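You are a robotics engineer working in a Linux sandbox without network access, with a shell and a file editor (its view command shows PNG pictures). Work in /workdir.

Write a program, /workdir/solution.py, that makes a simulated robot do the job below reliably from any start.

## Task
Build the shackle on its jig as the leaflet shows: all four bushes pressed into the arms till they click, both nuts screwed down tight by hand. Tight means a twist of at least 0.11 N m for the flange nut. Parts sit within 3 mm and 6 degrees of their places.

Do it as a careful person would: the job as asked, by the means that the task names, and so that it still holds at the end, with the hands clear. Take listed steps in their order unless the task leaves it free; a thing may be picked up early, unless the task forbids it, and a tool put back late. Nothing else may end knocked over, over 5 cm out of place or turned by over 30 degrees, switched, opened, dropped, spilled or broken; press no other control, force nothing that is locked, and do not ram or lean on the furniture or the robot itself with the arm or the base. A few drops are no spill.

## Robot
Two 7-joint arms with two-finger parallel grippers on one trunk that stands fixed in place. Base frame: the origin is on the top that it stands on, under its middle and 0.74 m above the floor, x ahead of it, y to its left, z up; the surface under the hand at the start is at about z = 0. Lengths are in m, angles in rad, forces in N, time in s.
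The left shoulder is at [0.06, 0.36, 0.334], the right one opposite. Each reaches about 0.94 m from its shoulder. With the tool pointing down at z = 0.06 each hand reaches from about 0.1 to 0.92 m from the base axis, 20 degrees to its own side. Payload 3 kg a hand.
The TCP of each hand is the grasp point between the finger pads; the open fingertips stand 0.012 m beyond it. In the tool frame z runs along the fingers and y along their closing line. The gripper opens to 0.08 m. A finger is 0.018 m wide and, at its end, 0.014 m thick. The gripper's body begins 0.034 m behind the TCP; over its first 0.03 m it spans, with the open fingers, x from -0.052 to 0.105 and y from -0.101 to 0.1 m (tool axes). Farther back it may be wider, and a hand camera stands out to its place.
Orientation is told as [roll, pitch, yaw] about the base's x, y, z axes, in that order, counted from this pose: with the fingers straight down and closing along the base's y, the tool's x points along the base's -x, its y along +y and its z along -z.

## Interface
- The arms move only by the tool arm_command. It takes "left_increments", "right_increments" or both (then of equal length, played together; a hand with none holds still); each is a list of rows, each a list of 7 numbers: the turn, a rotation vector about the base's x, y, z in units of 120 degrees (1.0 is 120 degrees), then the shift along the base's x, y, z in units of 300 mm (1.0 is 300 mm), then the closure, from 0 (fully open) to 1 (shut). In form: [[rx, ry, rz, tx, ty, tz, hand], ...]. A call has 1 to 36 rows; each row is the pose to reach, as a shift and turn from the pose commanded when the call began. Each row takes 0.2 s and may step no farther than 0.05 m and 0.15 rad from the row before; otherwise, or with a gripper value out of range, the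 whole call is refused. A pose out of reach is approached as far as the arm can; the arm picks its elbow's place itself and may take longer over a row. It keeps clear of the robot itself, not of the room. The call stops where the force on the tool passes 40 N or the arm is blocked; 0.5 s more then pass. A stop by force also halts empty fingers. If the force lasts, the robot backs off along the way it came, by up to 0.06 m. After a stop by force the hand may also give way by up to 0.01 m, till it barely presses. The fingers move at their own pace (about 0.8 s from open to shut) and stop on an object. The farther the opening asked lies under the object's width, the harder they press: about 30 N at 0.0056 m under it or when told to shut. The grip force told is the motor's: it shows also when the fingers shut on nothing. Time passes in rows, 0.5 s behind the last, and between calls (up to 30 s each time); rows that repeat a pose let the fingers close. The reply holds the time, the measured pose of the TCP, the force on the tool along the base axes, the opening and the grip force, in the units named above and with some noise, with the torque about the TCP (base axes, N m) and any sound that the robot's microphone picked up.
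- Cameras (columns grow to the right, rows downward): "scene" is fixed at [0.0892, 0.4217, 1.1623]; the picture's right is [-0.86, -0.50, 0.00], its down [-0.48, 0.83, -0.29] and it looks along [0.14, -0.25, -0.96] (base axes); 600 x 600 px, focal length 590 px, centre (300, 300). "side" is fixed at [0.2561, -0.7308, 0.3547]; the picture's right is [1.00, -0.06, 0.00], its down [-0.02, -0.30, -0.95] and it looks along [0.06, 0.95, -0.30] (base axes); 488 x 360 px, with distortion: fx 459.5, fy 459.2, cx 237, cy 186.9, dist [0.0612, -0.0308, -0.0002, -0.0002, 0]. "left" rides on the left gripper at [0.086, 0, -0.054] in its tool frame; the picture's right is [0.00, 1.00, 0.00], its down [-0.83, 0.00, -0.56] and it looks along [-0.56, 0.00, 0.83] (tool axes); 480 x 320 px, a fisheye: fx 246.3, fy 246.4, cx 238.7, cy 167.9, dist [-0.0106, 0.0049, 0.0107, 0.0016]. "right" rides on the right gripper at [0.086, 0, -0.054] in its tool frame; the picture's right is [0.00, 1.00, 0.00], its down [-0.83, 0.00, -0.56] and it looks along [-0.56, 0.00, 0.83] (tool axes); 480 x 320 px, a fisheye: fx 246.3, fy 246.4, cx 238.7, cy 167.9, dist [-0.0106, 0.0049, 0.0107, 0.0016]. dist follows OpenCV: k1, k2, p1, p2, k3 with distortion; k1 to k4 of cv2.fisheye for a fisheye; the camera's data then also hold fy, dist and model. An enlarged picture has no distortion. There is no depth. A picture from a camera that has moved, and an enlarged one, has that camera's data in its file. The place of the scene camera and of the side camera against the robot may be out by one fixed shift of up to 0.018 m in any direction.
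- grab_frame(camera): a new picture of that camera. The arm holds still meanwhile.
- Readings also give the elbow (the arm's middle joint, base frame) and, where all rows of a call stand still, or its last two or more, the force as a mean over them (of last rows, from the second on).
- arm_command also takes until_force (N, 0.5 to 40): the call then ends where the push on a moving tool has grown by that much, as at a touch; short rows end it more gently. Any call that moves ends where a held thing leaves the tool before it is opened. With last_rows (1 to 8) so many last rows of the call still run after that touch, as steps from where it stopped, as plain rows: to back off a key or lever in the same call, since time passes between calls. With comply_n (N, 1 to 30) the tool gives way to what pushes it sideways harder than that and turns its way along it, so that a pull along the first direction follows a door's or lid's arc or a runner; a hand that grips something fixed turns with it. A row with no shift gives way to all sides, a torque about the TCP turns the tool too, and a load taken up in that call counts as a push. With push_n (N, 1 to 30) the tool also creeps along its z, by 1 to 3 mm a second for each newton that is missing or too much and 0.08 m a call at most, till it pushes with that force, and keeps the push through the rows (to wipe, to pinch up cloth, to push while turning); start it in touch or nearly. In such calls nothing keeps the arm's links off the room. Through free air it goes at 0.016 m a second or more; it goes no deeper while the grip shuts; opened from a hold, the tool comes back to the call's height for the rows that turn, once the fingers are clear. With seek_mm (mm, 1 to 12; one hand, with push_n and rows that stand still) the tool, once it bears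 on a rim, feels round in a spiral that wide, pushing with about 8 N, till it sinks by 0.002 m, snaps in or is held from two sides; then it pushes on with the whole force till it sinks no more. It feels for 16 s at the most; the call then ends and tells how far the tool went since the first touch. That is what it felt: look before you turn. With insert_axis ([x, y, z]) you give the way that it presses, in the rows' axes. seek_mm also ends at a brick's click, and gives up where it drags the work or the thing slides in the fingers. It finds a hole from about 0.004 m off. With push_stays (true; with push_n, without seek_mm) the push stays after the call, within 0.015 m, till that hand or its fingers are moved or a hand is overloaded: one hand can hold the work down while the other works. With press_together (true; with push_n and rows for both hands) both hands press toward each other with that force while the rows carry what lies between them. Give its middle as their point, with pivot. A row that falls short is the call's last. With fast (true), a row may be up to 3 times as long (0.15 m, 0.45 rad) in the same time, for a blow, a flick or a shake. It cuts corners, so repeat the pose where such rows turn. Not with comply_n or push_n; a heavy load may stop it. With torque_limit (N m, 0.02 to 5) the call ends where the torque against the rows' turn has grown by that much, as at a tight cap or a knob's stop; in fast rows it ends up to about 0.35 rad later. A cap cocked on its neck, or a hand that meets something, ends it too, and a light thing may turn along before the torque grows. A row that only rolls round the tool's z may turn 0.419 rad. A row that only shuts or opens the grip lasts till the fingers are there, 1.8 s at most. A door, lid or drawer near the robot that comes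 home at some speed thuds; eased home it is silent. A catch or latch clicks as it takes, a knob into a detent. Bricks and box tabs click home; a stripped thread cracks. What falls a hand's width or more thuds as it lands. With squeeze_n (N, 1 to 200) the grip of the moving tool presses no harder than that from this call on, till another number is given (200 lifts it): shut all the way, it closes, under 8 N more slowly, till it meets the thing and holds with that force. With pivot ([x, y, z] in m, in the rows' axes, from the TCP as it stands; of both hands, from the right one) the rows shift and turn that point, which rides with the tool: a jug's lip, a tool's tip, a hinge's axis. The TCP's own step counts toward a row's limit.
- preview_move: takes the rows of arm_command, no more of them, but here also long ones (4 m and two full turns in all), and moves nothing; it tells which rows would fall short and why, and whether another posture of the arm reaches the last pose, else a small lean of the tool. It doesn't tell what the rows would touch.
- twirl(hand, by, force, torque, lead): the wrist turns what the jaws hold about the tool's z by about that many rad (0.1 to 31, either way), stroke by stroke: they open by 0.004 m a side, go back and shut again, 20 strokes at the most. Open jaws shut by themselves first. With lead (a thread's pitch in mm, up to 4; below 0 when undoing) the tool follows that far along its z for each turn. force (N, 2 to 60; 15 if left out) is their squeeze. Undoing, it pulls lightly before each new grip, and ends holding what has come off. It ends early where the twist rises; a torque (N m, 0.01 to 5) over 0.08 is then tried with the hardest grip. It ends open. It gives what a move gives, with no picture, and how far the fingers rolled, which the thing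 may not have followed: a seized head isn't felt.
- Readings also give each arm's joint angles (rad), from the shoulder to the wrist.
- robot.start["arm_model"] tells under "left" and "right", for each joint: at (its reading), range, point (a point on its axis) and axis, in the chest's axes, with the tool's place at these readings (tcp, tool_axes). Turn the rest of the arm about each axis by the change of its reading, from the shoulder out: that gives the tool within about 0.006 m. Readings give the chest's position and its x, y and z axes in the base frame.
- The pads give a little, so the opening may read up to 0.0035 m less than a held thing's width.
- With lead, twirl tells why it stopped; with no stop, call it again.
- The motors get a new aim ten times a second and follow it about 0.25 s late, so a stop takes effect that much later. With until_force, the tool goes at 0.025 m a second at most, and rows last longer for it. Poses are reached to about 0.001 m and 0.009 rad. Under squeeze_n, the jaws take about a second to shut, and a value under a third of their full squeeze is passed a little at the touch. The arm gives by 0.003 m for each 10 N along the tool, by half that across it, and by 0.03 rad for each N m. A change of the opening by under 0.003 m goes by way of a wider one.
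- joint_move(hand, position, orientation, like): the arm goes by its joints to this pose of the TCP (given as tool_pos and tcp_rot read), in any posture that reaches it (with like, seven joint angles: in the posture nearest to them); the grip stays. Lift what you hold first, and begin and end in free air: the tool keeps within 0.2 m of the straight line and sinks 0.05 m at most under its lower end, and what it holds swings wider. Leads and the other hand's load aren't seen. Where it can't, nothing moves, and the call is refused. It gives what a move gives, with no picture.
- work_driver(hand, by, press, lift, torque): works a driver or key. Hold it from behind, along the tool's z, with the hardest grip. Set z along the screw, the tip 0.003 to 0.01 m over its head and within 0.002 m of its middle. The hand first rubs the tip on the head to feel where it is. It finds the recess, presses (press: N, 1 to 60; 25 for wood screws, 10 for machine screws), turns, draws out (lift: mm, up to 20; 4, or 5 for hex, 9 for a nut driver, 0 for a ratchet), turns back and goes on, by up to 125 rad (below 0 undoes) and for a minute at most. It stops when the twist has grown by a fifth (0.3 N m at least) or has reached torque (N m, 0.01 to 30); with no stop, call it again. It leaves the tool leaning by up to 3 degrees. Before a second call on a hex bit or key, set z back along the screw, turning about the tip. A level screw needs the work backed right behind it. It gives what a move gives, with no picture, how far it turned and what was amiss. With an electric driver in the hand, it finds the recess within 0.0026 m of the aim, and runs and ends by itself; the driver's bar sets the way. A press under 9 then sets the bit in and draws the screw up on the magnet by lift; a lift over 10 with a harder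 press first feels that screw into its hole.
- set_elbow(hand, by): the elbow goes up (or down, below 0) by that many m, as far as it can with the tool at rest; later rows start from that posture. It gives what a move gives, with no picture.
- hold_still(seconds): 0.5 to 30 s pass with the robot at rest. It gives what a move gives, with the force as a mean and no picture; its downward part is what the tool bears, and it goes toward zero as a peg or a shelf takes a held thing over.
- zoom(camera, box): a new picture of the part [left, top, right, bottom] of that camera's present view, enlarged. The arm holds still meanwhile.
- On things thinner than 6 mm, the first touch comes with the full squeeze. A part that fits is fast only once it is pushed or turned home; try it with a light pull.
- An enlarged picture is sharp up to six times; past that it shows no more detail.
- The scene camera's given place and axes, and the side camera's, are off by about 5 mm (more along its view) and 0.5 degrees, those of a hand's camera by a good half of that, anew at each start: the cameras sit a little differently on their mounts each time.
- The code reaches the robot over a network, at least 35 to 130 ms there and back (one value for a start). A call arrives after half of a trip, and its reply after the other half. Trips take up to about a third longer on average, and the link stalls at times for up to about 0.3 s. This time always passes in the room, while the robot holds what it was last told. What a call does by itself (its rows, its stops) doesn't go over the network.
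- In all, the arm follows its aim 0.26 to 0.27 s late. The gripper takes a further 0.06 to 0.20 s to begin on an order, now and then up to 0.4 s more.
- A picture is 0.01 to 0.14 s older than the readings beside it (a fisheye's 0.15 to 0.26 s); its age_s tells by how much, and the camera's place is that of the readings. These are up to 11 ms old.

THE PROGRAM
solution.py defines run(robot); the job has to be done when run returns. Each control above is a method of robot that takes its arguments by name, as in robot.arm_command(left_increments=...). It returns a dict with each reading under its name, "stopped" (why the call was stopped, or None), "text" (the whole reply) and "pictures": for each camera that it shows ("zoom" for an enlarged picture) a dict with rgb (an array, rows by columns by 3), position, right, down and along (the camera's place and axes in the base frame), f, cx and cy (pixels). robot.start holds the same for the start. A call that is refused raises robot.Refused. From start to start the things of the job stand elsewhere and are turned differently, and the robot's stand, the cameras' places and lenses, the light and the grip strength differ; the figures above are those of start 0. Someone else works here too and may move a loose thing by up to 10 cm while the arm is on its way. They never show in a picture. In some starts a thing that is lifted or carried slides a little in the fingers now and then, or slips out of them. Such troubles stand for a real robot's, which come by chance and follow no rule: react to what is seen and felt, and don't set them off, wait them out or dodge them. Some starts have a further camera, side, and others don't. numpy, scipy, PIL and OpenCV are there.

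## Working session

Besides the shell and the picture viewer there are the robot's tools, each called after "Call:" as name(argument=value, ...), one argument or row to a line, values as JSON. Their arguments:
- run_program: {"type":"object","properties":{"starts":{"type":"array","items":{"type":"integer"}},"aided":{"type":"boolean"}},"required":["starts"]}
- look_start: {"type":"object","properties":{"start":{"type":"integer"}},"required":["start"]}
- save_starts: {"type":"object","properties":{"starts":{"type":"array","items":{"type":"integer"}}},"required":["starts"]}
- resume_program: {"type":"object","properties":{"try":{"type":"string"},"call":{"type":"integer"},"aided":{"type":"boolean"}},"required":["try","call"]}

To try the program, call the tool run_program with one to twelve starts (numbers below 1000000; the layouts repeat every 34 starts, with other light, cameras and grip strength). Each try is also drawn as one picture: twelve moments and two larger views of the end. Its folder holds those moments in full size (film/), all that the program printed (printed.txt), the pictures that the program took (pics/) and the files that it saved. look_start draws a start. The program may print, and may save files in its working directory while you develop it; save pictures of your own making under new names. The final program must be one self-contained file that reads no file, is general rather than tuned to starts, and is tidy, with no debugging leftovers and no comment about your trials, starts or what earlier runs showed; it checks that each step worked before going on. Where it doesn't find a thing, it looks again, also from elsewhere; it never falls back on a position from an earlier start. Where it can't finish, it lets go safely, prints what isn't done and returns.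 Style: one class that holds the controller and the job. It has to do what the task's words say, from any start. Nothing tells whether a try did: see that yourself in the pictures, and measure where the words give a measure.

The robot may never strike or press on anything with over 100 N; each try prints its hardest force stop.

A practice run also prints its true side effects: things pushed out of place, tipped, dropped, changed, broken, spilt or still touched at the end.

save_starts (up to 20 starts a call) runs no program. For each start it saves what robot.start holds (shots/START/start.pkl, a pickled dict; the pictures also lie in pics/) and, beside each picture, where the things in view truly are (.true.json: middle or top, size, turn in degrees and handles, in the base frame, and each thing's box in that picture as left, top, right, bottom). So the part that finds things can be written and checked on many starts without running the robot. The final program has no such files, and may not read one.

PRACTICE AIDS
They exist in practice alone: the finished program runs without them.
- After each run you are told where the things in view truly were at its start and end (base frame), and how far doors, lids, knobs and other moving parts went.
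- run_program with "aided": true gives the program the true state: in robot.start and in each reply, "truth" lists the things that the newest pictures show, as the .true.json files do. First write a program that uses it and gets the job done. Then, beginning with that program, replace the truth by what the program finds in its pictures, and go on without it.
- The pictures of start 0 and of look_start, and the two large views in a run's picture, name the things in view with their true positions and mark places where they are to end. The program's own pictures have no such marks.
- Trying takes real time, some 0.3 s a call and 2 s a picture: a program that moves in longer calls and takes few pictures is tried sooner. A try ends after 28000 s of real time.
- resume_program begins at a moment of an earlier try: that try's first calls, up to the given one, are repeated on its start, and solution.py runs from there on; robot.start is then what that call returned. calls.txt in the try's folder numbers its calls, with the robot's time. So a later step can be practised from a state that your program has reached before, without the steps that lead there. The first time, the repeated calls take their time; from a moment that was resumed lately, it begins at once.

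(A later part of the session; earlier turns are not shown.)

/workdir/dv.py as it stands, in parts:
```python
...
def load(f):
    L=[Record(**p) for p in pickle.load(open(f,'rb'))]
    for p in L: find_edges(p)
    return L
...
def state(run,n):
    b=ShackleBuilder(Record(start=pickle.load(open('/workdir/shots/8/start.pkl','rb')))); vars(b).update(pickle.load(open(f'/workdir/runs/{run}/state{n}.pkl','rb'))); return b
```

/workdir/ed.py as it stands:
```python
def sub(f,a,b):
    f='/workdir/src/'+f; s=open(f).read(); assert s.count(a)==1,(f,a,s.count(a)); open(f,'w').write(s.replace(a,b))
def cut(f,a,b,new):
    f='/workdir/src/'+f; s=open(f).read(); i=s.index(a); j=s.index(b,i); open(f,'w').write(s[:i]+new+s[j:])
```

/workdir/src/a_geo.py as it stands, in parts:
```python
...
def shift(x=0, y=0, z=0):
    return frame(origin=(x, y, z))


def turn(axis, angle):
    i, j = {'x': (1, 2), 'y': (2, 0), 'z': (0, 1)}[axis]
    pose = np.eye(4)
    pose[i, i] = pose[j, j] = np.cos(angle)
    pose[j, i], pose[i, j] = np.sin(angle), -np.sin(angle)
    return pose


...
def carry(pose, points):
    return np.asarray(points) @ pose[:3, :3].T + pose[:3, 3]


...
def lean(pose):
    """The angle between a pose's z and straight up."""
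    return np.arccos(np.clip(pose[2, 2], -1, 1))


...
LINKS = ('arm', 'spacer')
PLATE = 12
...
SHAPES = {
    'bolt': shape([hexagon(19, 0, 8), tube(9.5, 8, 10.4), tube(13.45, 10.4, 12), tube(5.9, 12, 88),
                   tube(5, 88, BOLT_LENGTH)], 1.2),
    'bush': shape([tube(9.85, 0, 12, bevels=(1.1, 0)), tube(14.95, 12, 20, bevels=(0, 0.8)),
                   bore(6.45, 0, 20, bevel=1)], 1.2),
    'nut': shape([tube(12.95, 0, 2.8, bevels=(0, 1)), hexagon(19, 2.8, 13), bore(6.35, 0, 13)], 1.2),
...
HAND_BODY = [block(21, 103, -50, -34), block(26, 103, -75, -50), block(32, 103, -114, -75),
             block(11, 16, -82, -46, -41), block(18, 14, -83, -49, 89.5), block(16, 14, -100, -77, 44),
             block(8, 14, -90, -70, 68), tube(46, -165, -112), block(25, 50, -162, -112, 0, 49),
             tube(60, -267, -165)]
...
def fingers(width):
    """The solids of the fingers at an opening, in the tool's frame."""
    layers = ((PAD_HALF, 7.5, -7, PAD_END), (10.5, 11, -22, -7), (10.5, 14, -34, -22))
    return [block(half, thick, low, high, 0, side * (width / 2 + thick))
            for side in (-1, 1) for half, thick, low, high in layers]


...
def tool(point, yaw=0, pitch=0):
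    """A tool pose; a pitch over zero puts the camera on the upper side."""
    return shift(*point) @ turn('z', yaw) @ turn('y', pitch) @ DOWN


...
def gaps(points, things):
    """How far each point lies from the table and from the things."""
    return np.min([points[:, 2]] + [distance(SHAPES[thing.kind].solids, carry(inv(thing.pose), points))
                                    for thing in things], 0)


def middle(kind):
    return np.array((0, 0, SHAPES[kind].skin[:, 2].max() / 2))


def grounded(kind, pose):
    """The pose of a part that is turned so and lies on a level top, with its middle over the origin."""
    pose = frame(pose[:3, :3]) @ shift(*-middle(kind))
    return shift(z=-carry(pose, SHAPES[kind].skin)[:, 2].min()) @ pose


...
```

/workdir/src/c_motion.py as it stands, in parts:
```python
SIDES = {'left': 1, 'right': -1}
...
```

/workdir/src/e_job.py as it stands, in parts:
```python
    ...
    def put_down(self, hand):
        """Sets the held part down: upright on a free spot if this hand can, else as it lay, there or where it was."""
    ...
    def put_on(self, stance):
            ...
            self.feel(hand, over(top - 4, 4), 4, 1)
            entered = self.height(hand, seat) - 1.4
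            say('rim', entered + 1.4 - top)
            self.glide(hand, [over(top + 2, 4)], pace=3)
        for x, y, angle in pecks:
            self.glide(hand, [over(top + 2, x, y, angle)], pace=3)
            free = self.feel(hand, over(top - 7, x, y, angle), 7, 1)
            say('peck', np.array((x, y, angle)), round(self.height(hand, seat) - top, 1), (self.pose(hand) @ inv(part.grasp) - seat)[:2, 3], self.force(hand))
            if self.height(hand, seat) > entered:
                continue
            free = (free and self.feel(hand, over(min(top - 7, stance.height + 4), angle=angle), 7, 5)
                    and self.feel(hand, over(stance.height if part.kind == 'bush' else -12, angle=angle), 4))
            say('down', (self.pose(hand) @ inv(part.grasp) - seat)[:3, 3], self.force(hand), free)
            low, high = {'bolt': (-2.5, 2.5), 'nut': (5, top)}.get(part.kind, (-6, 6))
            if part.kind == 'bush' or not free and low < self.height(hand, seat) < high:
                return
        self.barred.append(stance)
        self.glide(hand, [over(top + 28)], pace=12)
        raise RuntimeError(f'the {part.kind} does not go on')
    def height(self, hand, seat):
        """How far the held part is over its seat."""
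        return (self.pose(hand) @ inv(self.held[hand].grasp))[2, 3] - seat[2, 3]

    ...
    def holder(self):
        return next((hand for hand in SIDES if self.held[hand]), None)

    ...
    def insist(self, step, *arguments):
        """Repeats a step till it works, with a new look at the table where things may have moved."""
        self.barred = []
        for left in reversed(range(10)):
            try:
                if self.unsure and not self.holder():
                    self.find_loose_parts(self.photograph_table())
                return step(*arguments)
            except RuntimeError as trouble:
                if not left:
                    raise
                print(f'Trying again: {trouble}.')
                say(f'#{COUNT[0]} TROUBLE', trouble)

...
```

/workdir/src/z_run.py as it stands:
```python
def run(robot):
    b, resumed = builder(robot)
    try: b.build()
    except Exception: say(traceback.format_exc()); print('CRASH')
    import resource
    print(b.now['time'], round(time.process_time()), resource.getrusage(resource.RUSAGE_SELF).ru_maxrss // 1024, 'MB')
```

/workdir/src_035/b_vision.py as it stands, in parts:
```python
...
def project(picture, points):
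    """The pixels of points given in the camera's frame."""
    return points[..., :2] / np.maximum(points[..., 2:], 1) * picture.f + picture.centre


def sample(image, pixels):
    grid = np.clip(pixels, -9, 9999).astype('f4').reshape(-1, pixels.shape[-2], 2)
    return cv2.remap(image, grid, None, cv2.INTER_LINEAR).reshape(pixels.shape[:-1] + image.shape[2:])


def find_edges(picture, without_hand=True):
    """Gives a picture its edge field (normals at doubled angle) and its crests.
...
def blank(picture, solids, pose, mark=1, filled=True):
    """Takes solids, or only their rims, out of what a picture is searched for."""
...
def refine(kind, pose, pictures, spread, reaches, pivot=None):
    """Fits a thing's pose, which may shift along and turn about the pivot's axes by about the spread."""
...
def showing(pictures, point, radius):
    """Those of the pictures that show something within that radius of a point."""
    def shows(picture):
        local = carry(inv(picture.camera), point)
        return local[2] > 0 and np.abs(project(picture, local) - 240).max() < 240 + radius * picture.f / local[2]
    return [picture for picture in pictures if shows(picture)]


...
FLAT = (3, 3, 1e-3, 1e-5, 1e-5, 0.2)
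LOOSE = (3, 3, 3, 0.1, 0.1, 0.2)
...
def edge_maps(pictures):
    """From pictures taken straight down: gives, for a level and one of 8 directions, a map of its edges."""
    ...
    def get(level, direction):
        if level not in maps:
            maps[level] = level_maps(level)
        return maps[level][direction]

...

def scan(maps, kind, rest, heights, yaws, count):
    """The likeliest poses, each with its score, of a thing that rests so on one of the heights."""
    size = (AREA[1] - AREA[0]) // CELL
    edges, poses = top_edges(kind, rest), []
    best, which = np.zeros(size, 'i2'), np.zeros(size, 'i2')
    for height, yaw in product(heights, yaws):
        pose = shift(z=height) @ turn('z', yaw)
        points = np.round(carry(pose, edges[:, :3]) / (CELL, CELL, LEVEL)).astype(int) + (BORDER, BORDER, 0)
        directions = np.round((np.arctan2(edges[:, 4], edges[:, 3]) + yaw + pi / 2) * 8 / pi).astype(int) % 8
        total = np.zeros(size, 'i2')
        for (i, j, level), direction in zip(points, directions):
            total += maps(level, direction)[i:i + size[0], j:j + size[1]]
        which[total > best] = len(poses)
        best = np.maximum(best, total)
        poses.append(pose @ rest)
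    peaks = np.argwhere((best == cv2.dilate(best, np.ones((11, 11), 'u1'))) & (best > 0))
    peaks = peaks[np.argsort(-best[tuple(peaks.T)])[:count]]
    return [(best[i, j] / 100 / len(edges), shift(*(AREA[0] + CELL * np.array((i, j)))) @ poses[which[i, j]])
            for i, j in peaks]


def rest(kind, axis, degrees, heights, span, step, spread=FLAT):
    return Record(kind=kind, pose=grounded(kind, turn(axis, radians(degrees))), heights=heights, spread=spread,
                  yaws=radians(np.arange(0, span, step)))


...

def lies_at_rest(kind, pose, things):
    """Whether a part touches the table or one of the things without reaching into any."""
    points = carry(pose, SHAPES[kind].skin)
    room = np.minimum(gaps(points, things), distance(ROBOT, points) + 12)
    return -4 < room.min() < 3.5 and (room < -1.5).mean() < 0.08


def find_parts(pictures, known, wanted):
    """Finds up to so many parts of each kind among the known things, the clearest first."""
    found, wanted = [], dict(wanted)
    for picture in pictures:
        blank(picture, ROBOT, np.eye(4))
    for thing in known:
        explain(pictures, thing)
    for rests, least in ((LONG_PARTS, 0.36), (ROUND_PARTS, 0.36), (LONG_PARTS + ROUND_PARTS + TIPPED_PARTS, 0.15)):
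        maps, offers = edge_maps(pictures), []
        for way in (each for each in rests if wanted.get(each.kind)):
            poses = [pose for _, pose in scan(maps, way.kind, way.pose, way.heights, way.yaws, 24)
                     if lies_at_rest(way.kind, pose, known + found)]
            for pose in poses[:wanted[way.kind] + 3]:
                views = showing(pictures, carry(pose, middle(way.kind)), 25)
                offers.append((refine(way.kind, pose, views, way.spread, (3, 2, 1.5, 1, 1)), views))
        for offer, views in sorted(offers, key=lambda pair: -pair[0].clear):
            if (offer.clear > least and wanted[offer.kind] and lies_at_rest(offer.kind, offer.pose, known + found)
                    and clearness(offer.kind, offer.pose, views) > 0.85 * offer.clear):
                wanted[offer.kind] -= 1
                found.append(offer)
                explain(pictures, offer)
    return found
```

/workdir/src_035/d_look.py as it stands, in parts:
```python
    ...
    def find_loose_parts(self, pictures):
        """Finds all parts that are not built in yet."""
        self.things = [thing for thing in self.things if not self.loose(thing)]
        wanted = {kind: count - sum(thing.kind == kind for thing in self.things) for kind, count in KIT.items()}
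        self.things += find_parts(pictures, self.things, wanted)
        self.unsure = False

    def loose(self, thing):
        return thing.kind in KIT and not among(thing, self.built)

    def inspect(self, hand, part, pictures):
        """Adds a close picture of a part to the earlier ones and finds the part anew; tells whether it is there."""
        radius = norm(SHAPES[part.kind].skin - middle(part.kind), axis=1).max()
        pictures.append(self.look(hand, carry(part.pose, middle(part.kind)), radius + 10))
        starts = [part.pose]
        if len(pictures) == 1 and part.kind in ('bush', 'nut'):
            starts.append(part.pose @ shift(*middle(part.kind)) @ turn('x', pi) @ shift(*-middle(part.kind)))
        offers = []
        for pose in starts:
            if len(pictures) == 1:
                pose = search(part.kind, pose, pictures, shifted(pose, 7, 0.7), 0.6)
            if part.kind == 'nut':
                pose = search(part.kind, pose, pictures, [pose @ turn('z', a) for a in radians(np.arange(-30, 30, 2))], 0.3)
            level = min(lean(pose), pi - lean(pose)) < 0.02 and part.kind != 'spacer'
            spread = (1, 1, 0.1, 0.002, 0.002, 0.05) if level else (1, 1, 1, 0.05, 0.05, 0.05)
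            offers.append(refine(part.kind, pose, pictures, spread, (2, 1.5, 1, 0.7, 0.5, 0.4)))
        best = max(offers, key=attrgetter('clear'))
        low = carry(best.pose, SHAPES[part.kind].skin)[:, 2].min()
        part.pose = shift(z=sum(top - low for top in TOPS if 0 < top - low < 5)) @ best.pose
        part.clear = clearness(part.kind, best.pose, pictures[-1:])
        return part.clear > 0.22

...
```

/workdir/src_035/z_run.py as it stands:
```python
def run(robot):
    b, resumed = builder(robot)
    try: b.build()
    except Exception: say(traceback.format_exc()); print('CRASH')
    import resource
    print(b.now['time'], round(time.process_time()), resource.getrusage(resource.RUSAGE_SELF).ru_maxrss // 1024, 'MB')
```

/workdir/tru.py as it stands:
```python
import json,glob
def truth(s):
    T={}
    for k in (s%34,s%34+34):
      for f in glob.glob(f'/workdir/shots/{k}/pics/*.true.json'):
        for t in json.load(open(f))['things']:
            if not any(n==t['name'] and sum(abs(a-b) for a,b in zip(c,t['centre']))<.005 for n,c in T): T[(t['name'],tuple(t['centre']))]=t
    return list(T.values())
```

View /workdir/v/a.png

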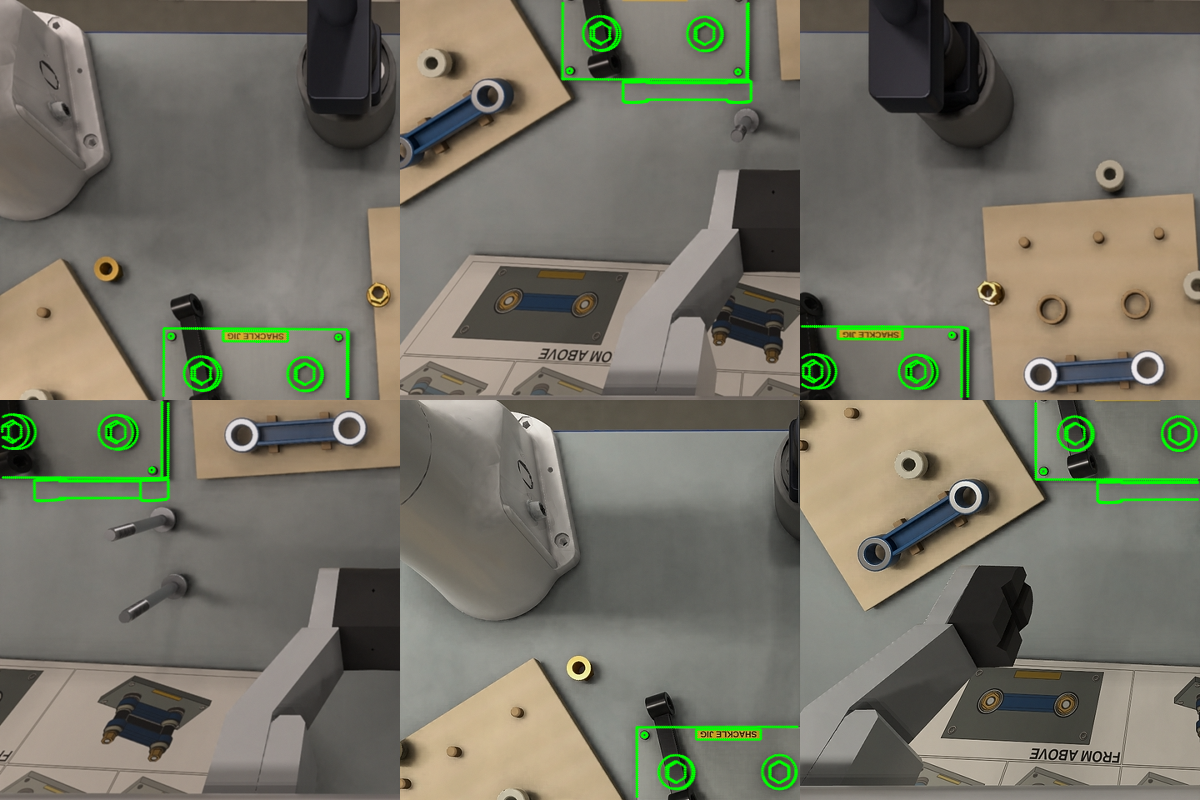

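```bash
cd /workdir && cat > s18.py <<'E'
from dv import *
import re
def nums(run,pat): return sorted(int(re.findall(pat+r'(\d+)',f)[0]) for f in glob.glob(f'/workdir/runs/{run}/{pat}*.pkl'))
def rawpic(run,n):
    p=Record(**pickle.load(open(f'/workdir/runs/{run}/pic{n}.pkl','rb'))); p.rgb=cv2.imdecode(p.png,1); return p
if __name__=='__main__':
  for run in sorted(os.listdir('runs')):
    if run[:3] not in('035','037','038') or not nums(run,'state'): continue
    b=state(run,nums(run,'state')[0]); P=[rawpic(run,n) for n in nums(run,'pic')[:24]]; out=[]
    for p in P: p.camera=p.tool@b.mount[p.hand]; p.free=np.full((480,480),2,'u1'); p.field=np.zeros((480,480,2),'f4'); blank(p,fingers(p.width)+HAND_BODY[:1],p.tool,0)
    for t in b.things:
        if t.kind in LINKS+('jig',):
            pts=carry(t.pose,np.array([(x,0,middle(t.kind)[2]) for x in range(-35,36,10)])); C=[]
            for p in P:
                px=project(p,carry(inv(p.camera),pts)); ok=sample(p.free,px)>0; C+=list(np.c_[sample(p.rgb,px),np.full(len(px),np.median(p.rgb))][ok])
            C=np.array(C,float); out.append(f'{t.kind[:2]} {np.median(C[:,:3],0).astype(int)} v{np.percentile(C[:,:3].max(1)/C[:,3],[20,80])} b/r{np.percentile(C[:,2]/(C[:,0]+1),[20,80])}' if t.kind!='jig' else f'ji v{np.percentile(C[:,:3].max(1)/C[:,3],[20,80])}')
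    print(run[4:],' '.join(o for o in out if not o.startswith('ar')),[o for o in out if o.startswith('ar')][0])
E
python s18.py
```

```text
start43 ji v[0.8  1.14] sp [28 27 24] v[0.18 0.29] b/r[0.81 0.89] ar [44 61 77] v[0.61 0.78] b/r[1.52 2.09]
start44 ji v[0.88 1.28] sp [45 43 40] v[0.18 0.66] b/r[0.83 0.91] ar [51 66 84] v[0.72 0.84] b/r[1.44 2.04]
start46 ji v[0.93 1.16] sp [39 39 35] v[0.2 0.4] b/r[0.85 0.89] ar [63 81 97] v[0.69 0.87] b/r[1.32 2.01]
start47 ji v[0.81 1.03] sp [29 29 28] v[0.18 0.43] b/r[0.9  0.94] ar [25 41 59] v[0.65 0.72] b/r[1.67 2.79]
start48 ji v[0.81 1.2 ] sp [26 26 25] v[0.18 0.48] b/r[0.86 0.95] ar [57 64 83] v[0.65 0.9 ] b/r[1.34 1.89]
start49 ji v[0.85 1.17] sp [100  93  88] v[0.26 1.04] b/r[0.86 0.88] ar [44 60 78] v[0.58 0.83] b/r[1.36 2.44]
start53 ji v[0.74 1.86] sp [23 22 21] v[0.17 0.24] b/r[0.84 0.88] ar [46 59 75] v[0.62 0.8 ] b/r[1.45 2.21]
start61 ji v[0.74 1.21] sp [61 58 51] v[0.38 0.93] b/r[0.81 0.83] ar [65 79 93] v[0.66 0.76] b/r[1.4  2.08]
start64 ji v[0.88 1.22] sp [19 17 16] v[0.15 0.19] b/r[0.73 0.88] ar [39 49 66] v[0.6 0.8] b/r[1.6 2.2]
start68 ji v[0.78 1.14] sp [64 59 57] v[0.32 0.93] b/r[0.64 0.88] ar [36 58 84] v[0.67 0.73] b/r[1.42 2.65]
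start49 ji v[0.85 1.18] sp [107 100  94] v[0.22 1.02] b/r[0.86 0.88] ar [42 59 77] v[0.58 0.81] b/r[1.43 2.37]
start53 ji v[0.71 1.81] sp [24 23 21] v[0.19 0.24] b/r[0.84 0.89] ar [39 48 64] v[0.63 0.8 ] b/r[1.5  2.29]
start69 ji v[0.83 1.12] sp [36 36 35] v[0.14 0.45] b/r[0.9 1. ] ar [ 54  74 102] v[0.68 0.85] b/r[1.51 2.31]
start70 ji v[0.83 1.21] sp [30 30 27] v[0.22 0.38] b/r[0.86 0.91] ar [45 59 77] v[0.7  0.83] b/r[1.5  2.06]
start71 ji v[0.68 1.13] sp [37 36 34] v[0.2  0.45] b/r[0.84 0.9 ] ar [ 68  88 114] v[0.68 0.75] b/r[1.6  2.43]
start84 ji v[0.97 1.25] sp [113 104  92] v[0.35 1.22] b/r[0.66 0.82] ar [48 65 82] v[0.61 0.69] b/r[1.5  1.75]
start85 ji v[0.89 1.15] sp [37 31 27] v[0.22 0.48] b/r[0.61 0.85] ar [28 45 64] v[0.58 0.66] b/r[1.62 2.68]
start86 ji v[0.89 1.16] sp [36 35 29] v[0.21 0.44] b/r[0.74 0.84] ar [81 93 96] v[0.6  0.81] b/r[1.23 1.83]
start88 ji v[0.26 0.92] sp [33 29 26] v[0.17 0.44] b/r[0.71 0.81] ar [53 65 84] v[0.67 0.75] b/r[1.33 1.71]
start100 ji v[0.82 1.26] sp [26 26 25] v[0.2 0.3] b/r[0.91 0.99] ar [48 62 84] v[0.69 0.77] b/r[1.44 1.78]
start101 ji v[0.89 1.28] sp [31 31 27] v[0.22 0.3 ] b/r[0.84 0.88] ar [58 72 87] v[0.67 0.87] b/r[1.34 1.9 ]
start75 ji v[0.84 1.13] sp [25 25 23] v[0.2  0.28] b/r[0.88 0.93] ar [48 65 86] v[0.68 0.76] b/r[1.39 2.09]
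start89 ji v[0.78 1.17] sp [48 47 45] v[0.23 0.73] b/r[0.86 0.93] ar [43 63 86] v[0.6  0.74] b/r[1.63 2.84]
start90 ji v[0.81 1.26] sp [160 164 161] v[1.17 1.26] b/r[0.99 1.  ] ar [44 58 78] v[0.69 0.85] b/r[1.61 2.78]
start92 ji v[0.83 1.26] sp [42 39 38] v[0.17 1.29] b/r[0.82 0.92] ar [40 62 83] v[0.61 0.74] b/r[1.68 2.36]
start93 ji v[0.53 1.  ] sp [45 42 40] v[0.18 0.7 ] b/r[0.78 0.9 ] ar [52 72 94] v[0.73 0.82] b/r[1.52 2.21]
start94 ji v[0.14 0.94] sp [37 35 31] v[0.18 0.41] b/r[0.83 0.98] ar [52 72 97] v[0.66 0.76] b/r[1.55 2.5 ]
start97 ji v[0.95 1.2 ] sp [46 42 37] v[0.27 0.62] b/r[0.75 0.83] ar [35 51 69] v[0.64 0.69] b/r[1.5  2.02]
start99 ji v[0.84 1.22] sp [37 35 32] v[0.26 0.36] b/r[0.81 0.85] ar [84 86 91] v[0.67 0.93] b/r[1.15 1.64]
```

```bash
cd /workdir && python - <<'E'
from ed import *
cut('b_vision.py','def rest(kind','def lies_at_rest','''def rests(kind, tilts, heights, span, step, spread=LOOSE, rolls=(0,)):
    """Ways for a part to lie: tilted and rolled by so many degrees, on these heights, turned in steps through a span."""
    return [Record(kind=kind, pose=grounded(kind, turn('y', radians(tilt)) @ turn('x', radians(roll))), heights=heights,
                   spread=spread, yaws=radians(np.arange(0, span, step))) for tilt, roll in product(tilts, rolls)]


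KIT = {'bolt': 2, 'arm': 2, 'bush': 4, 'spacer': 1, 'nut': 2}
PLATES = ('jig', 'bolt board', 'spacer board')
TOPS = (0, PLATE)
LEDGES = (0, PLATE, 20)
LONG_PARTS = (rests('arm', [0], LEDGES, 180, 3, FLAT) + rests('spacer', [0], TOPS, 180, 3)
              + rests('spacer', [7], [0], 360, 3))
ROUND_PARTS = (rests('bolt', [0], TOPS, 60, 15, FLAT) + rests('bush', (0, 180), TOPS, 1, 1, FLAT)
               + rests('nut', (0, 180), TOPS, 60, 10, FLAT))
TIPPED_PARTS = (rests('bolt', [95], TOPS, 360, 4) + rests('arm', [7], TOPS, 360, 3)
                + [way for kind in LINKS for way in rests(kind, [0], TOPS, 180, 3, rolls=[90])]
                + rests('bush', (35, 66, 90, 145), TOPS, 360, 15) + rests('nut', (45, 105, 140), TOPS, 360, 15))
PERCHED_PARTS = ([way for kind in LINKS for way in rests(kind, [0], range(16, 91, 6), 180, 4, rolls=(0, 90))
                  + rests(kind, (8, 16, 24, 32, 42), LEDGES, 360, 4, rolls=(0, 90))]
                 + rests('bolt', (15, 60, 72, 84, 104, 115), LEDGES, 360, 6) + rests('bolt', (0, 95), (20, 28), 360, 6)
                 + [way for kind in ('bush', 'nut') for way in rests(kind, (20, 120, 160), TOPS, 360, 20)
                    + rests(kind, (0, 66, 90, 180), (20, 28, 36), 360, 20)])


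def has_colour(kind, pose, pictures):
    """Whether the pictures show a fair share of a part's own colour at a pose: an arm's blue, the spacer's black."""
    if kind not in LINKS:
        return True
    fitting = []
    for picture in pictures:
        pixels = project(picture, carry(inv(picture.camera) @ pose, SHAPES[kind].skin))
        red, green, blue = sample(picture.rgb, pixels)[sample(picture.free, pixels) > 1].T if len(pixels) else 0
        fitting += list(blue > 1.25 * red if kind == 'arm' else green < 0.5 * np.median(picture.rgb[::8, ::8]))
    return sum(fitting) > 0.15 * len(fitting)


''')
sub('b_vision.py','''        red, green, blue = sample(picture.rgb, pixels)[sample(picture.free, pixels) > 1].T if len(pixels) else 0
''','''        red, green, blue = sample(picture.rgb, pixels)[0][sample(picture.free, pixels)[0] > 1].T
''') if False else None
sub('b_vision.py',' if len(pixels) else 0','')
cut('b_vision.py','    for rests, least in','        for offer, views in sorted','''    usual = LONG_PARTS + ROUND_PARTS + TIPPED_PARTS
    for ways, least in ((LONG_PARTS, 0.36), (ROUND_PARTS, 0.36), (usual, 0.38), (usual + PERCHED_PARTS, 0.15)):
        maps, offers = edge_maps(pictures), []
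        for way in (each for each in ways if wanted.get(each.kind)):
            poses = (pose for _, pose in scan(maps, way.kind, way.pose, way.heights, way.yaws, 40)
                     if lies_at_rest(way.kind, pose, known + found) and has_colour(way.kind, pose, pictures))
            for pose in islice(poses, wanted[way.kind] + 3):
                views = showing(pictures, carry(pose, middle(way.kind)), 25)
                offers.append((refine(way.kind, pose, views, way.spread, (3, 2, 1.5, 1, 1)), views))
''')
sub('b_vision.py','def scan(maps, kind, rest, heights','def scan(maps, kind, rest, heights')
sub('d_look.py','''        low = carry(best.pose, SHAPES[part.kind].skin)[:, 2].min()
        part.pose = shift(z=sum(top - low for top in TOPS if 0 < top - low < 5)) @ best.pose
''','''        body, plates = carry(best.pose, SHAPES[part.kind].skin), [each for each in self.things if each.kind in PLATES]
        sunk = (PLATE * (gaps(body * (1, 1, 0) + (0, 0, PLATE / 2), plates) < -3) - body[:, 2]).max()
        part.pose = shift(z=sunk * (0 < sunk < 5)) @ best.pose
''')
sub('e_job.py','''            if self.height(hand, seat) > entered:
                continue
''','''            self.unsure = self.height(hand, seat) > top + 4
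            if self.unsure:
                break
            if self.height(hand, seat) > entered:
                continue
''')
sub('e_job.py','''                if self.unsure and not self.holder():
                    self.find_loose_parts''','''                if self.unsure:
                    if self.holder():
                        self.put_down(self.holder())
                    self.find_loose_parts''')
E
cat > s19.py <<'E'
from s18 import *
def survey(run,st,lo,hi,show=None):
    b=state(run,st); P=[pic(run,n) for n in nums(run,'pic') if lo<n<=hi][:24]
    for p in P: p.camera=p.tool@b.mount[p.hand]; find_edges(p)
    b.held={h:None for h in SIDES}; t0=time.time(); b.find_loose_parts(P)
    print(run,round(time.time()-t0),'s',' '.join(f'{t.kind[:2]}{np.degrees(lean(t.pose)):.0f}:{t.clear:.2f}'+(str(carry(t.pose,middle(t.kind)).round()) if t.kind==show else '') for t in b.things if b.loose(t)),flush=True)
    return b,P
if __name__=='__main__':
  survey('038_start93',183,117,165,'spacer'); survey('038_start90',nums('038_start90','state')[0],0,100,'spacer')
E
python s19.py
```

```text
038_start93 50 s ar0:0.61 ar0:0.61 nu180:0.66 nu0:0.64 bu0:0.62 bu0:0.62 bu0:0.56 bu0:0.56 bo0:0.50 bo0:0.46 sp87:0.46[ 281. -158.   24.]
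038_start90 47 s ar0:0.60 ar0:0.59 nu0:0.67 nu0:0.61 bu0:0.60 bu0:0.59 bu0:0.59 bo0:0.56 bu0:0.54 bo0:0.43 sp90:0.44[544. 509.  50.]
```

```bash
cd /workdir && ls && wc -l src/*.py && cat mk.sh && cat s19.py
```

```text
__pycache__
c1.py
c2.py
c3.py
c4.py
cal.npy
cal_left.npy
dv.py
e1.py
ed.py
eng0.py
f1.py
fitjig.py
fitparts.py
g1.py
g2.py
g3.py
g4.py
g5.py
g6.py
g7.py
g8.py
lib0.py
mk.sh
mo0.py
mont.py
mos.py
mount8.pkl
mt.py
n1.py
n2.py
near.pkl
p1.py
p2.py
p3.py
p4.py
pics
q1.py
q2.py
q3.py
q4.py
q5.py
q6.py
r1.py
r2.py
r3.py
runs
s1.py
s10.py
s11.py
s12.py
s13.py
s14.py
s15.py
s16.py
s17.py
s18.py
s19.py
s2.py
s3.py
s4.py
s5.py
s6.py
s7.py
s8.py
s9.py
sh.py
shots
solution.py
src
src_035
start0
t1.py
t2.py
t3.py
t4.py
t5.py
t6.py
t7.py
t8.py
tab.py
tru.py
v
z_drag.py
z_probe2.py
z_probe3.py
z_probe_old.py
z_run_main.py
  352 src/a_geo.py
  405 src/b_vision.py
  316 src/c_motion.py
  114 src/d_look.py
  525 src/e_job.py
   76 src/z_dev.py
    6 src/z_run.py
 1794 total
#!/bin/bash
cd /workdir; rm -f resume.pkl resume.txt
cat src/[a-e]_*.py src/z_dev.py src/z_run.py > solution.py
if [ -n "$1" ]; then cp runs/$1/state$2.pkl resume.pkl; echo $2 > resume.txt; fi
python -m pyflakes solution.py 2>/dev/null; python -m py_compile solution.py
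from s18 import *
def survey(run,st,lo,hi,show=None):
    b=state(run,st); P=[pic(run,n) for n in nums(run,'pic') if lo<n<=hi][:24]
    for p in P: p.camera=p.tool@b.mount[p.hand]; find_edges(p)
    b.held={h:None for h in SIDES}; t0=time.time(); b.find_loose_parts(P)
    print(run,round(time.time()-t0),'s',' '.join(f'{t.kind[:2]}{np.degrees(lean(t.pose)):.0f}:{t.clear:.2f}'+(str(carry(t.pose,middle(t.kind)).round()) if t.kind==show else '') for t in b.things if b.loose(t)),flush=True)
    return b,P
if __name__=='__main__':
  survey('038_start93',183,117,165,'spacer'); survey('038_start90',nums('038_start90','state')[0],0,100,'spacer')
```

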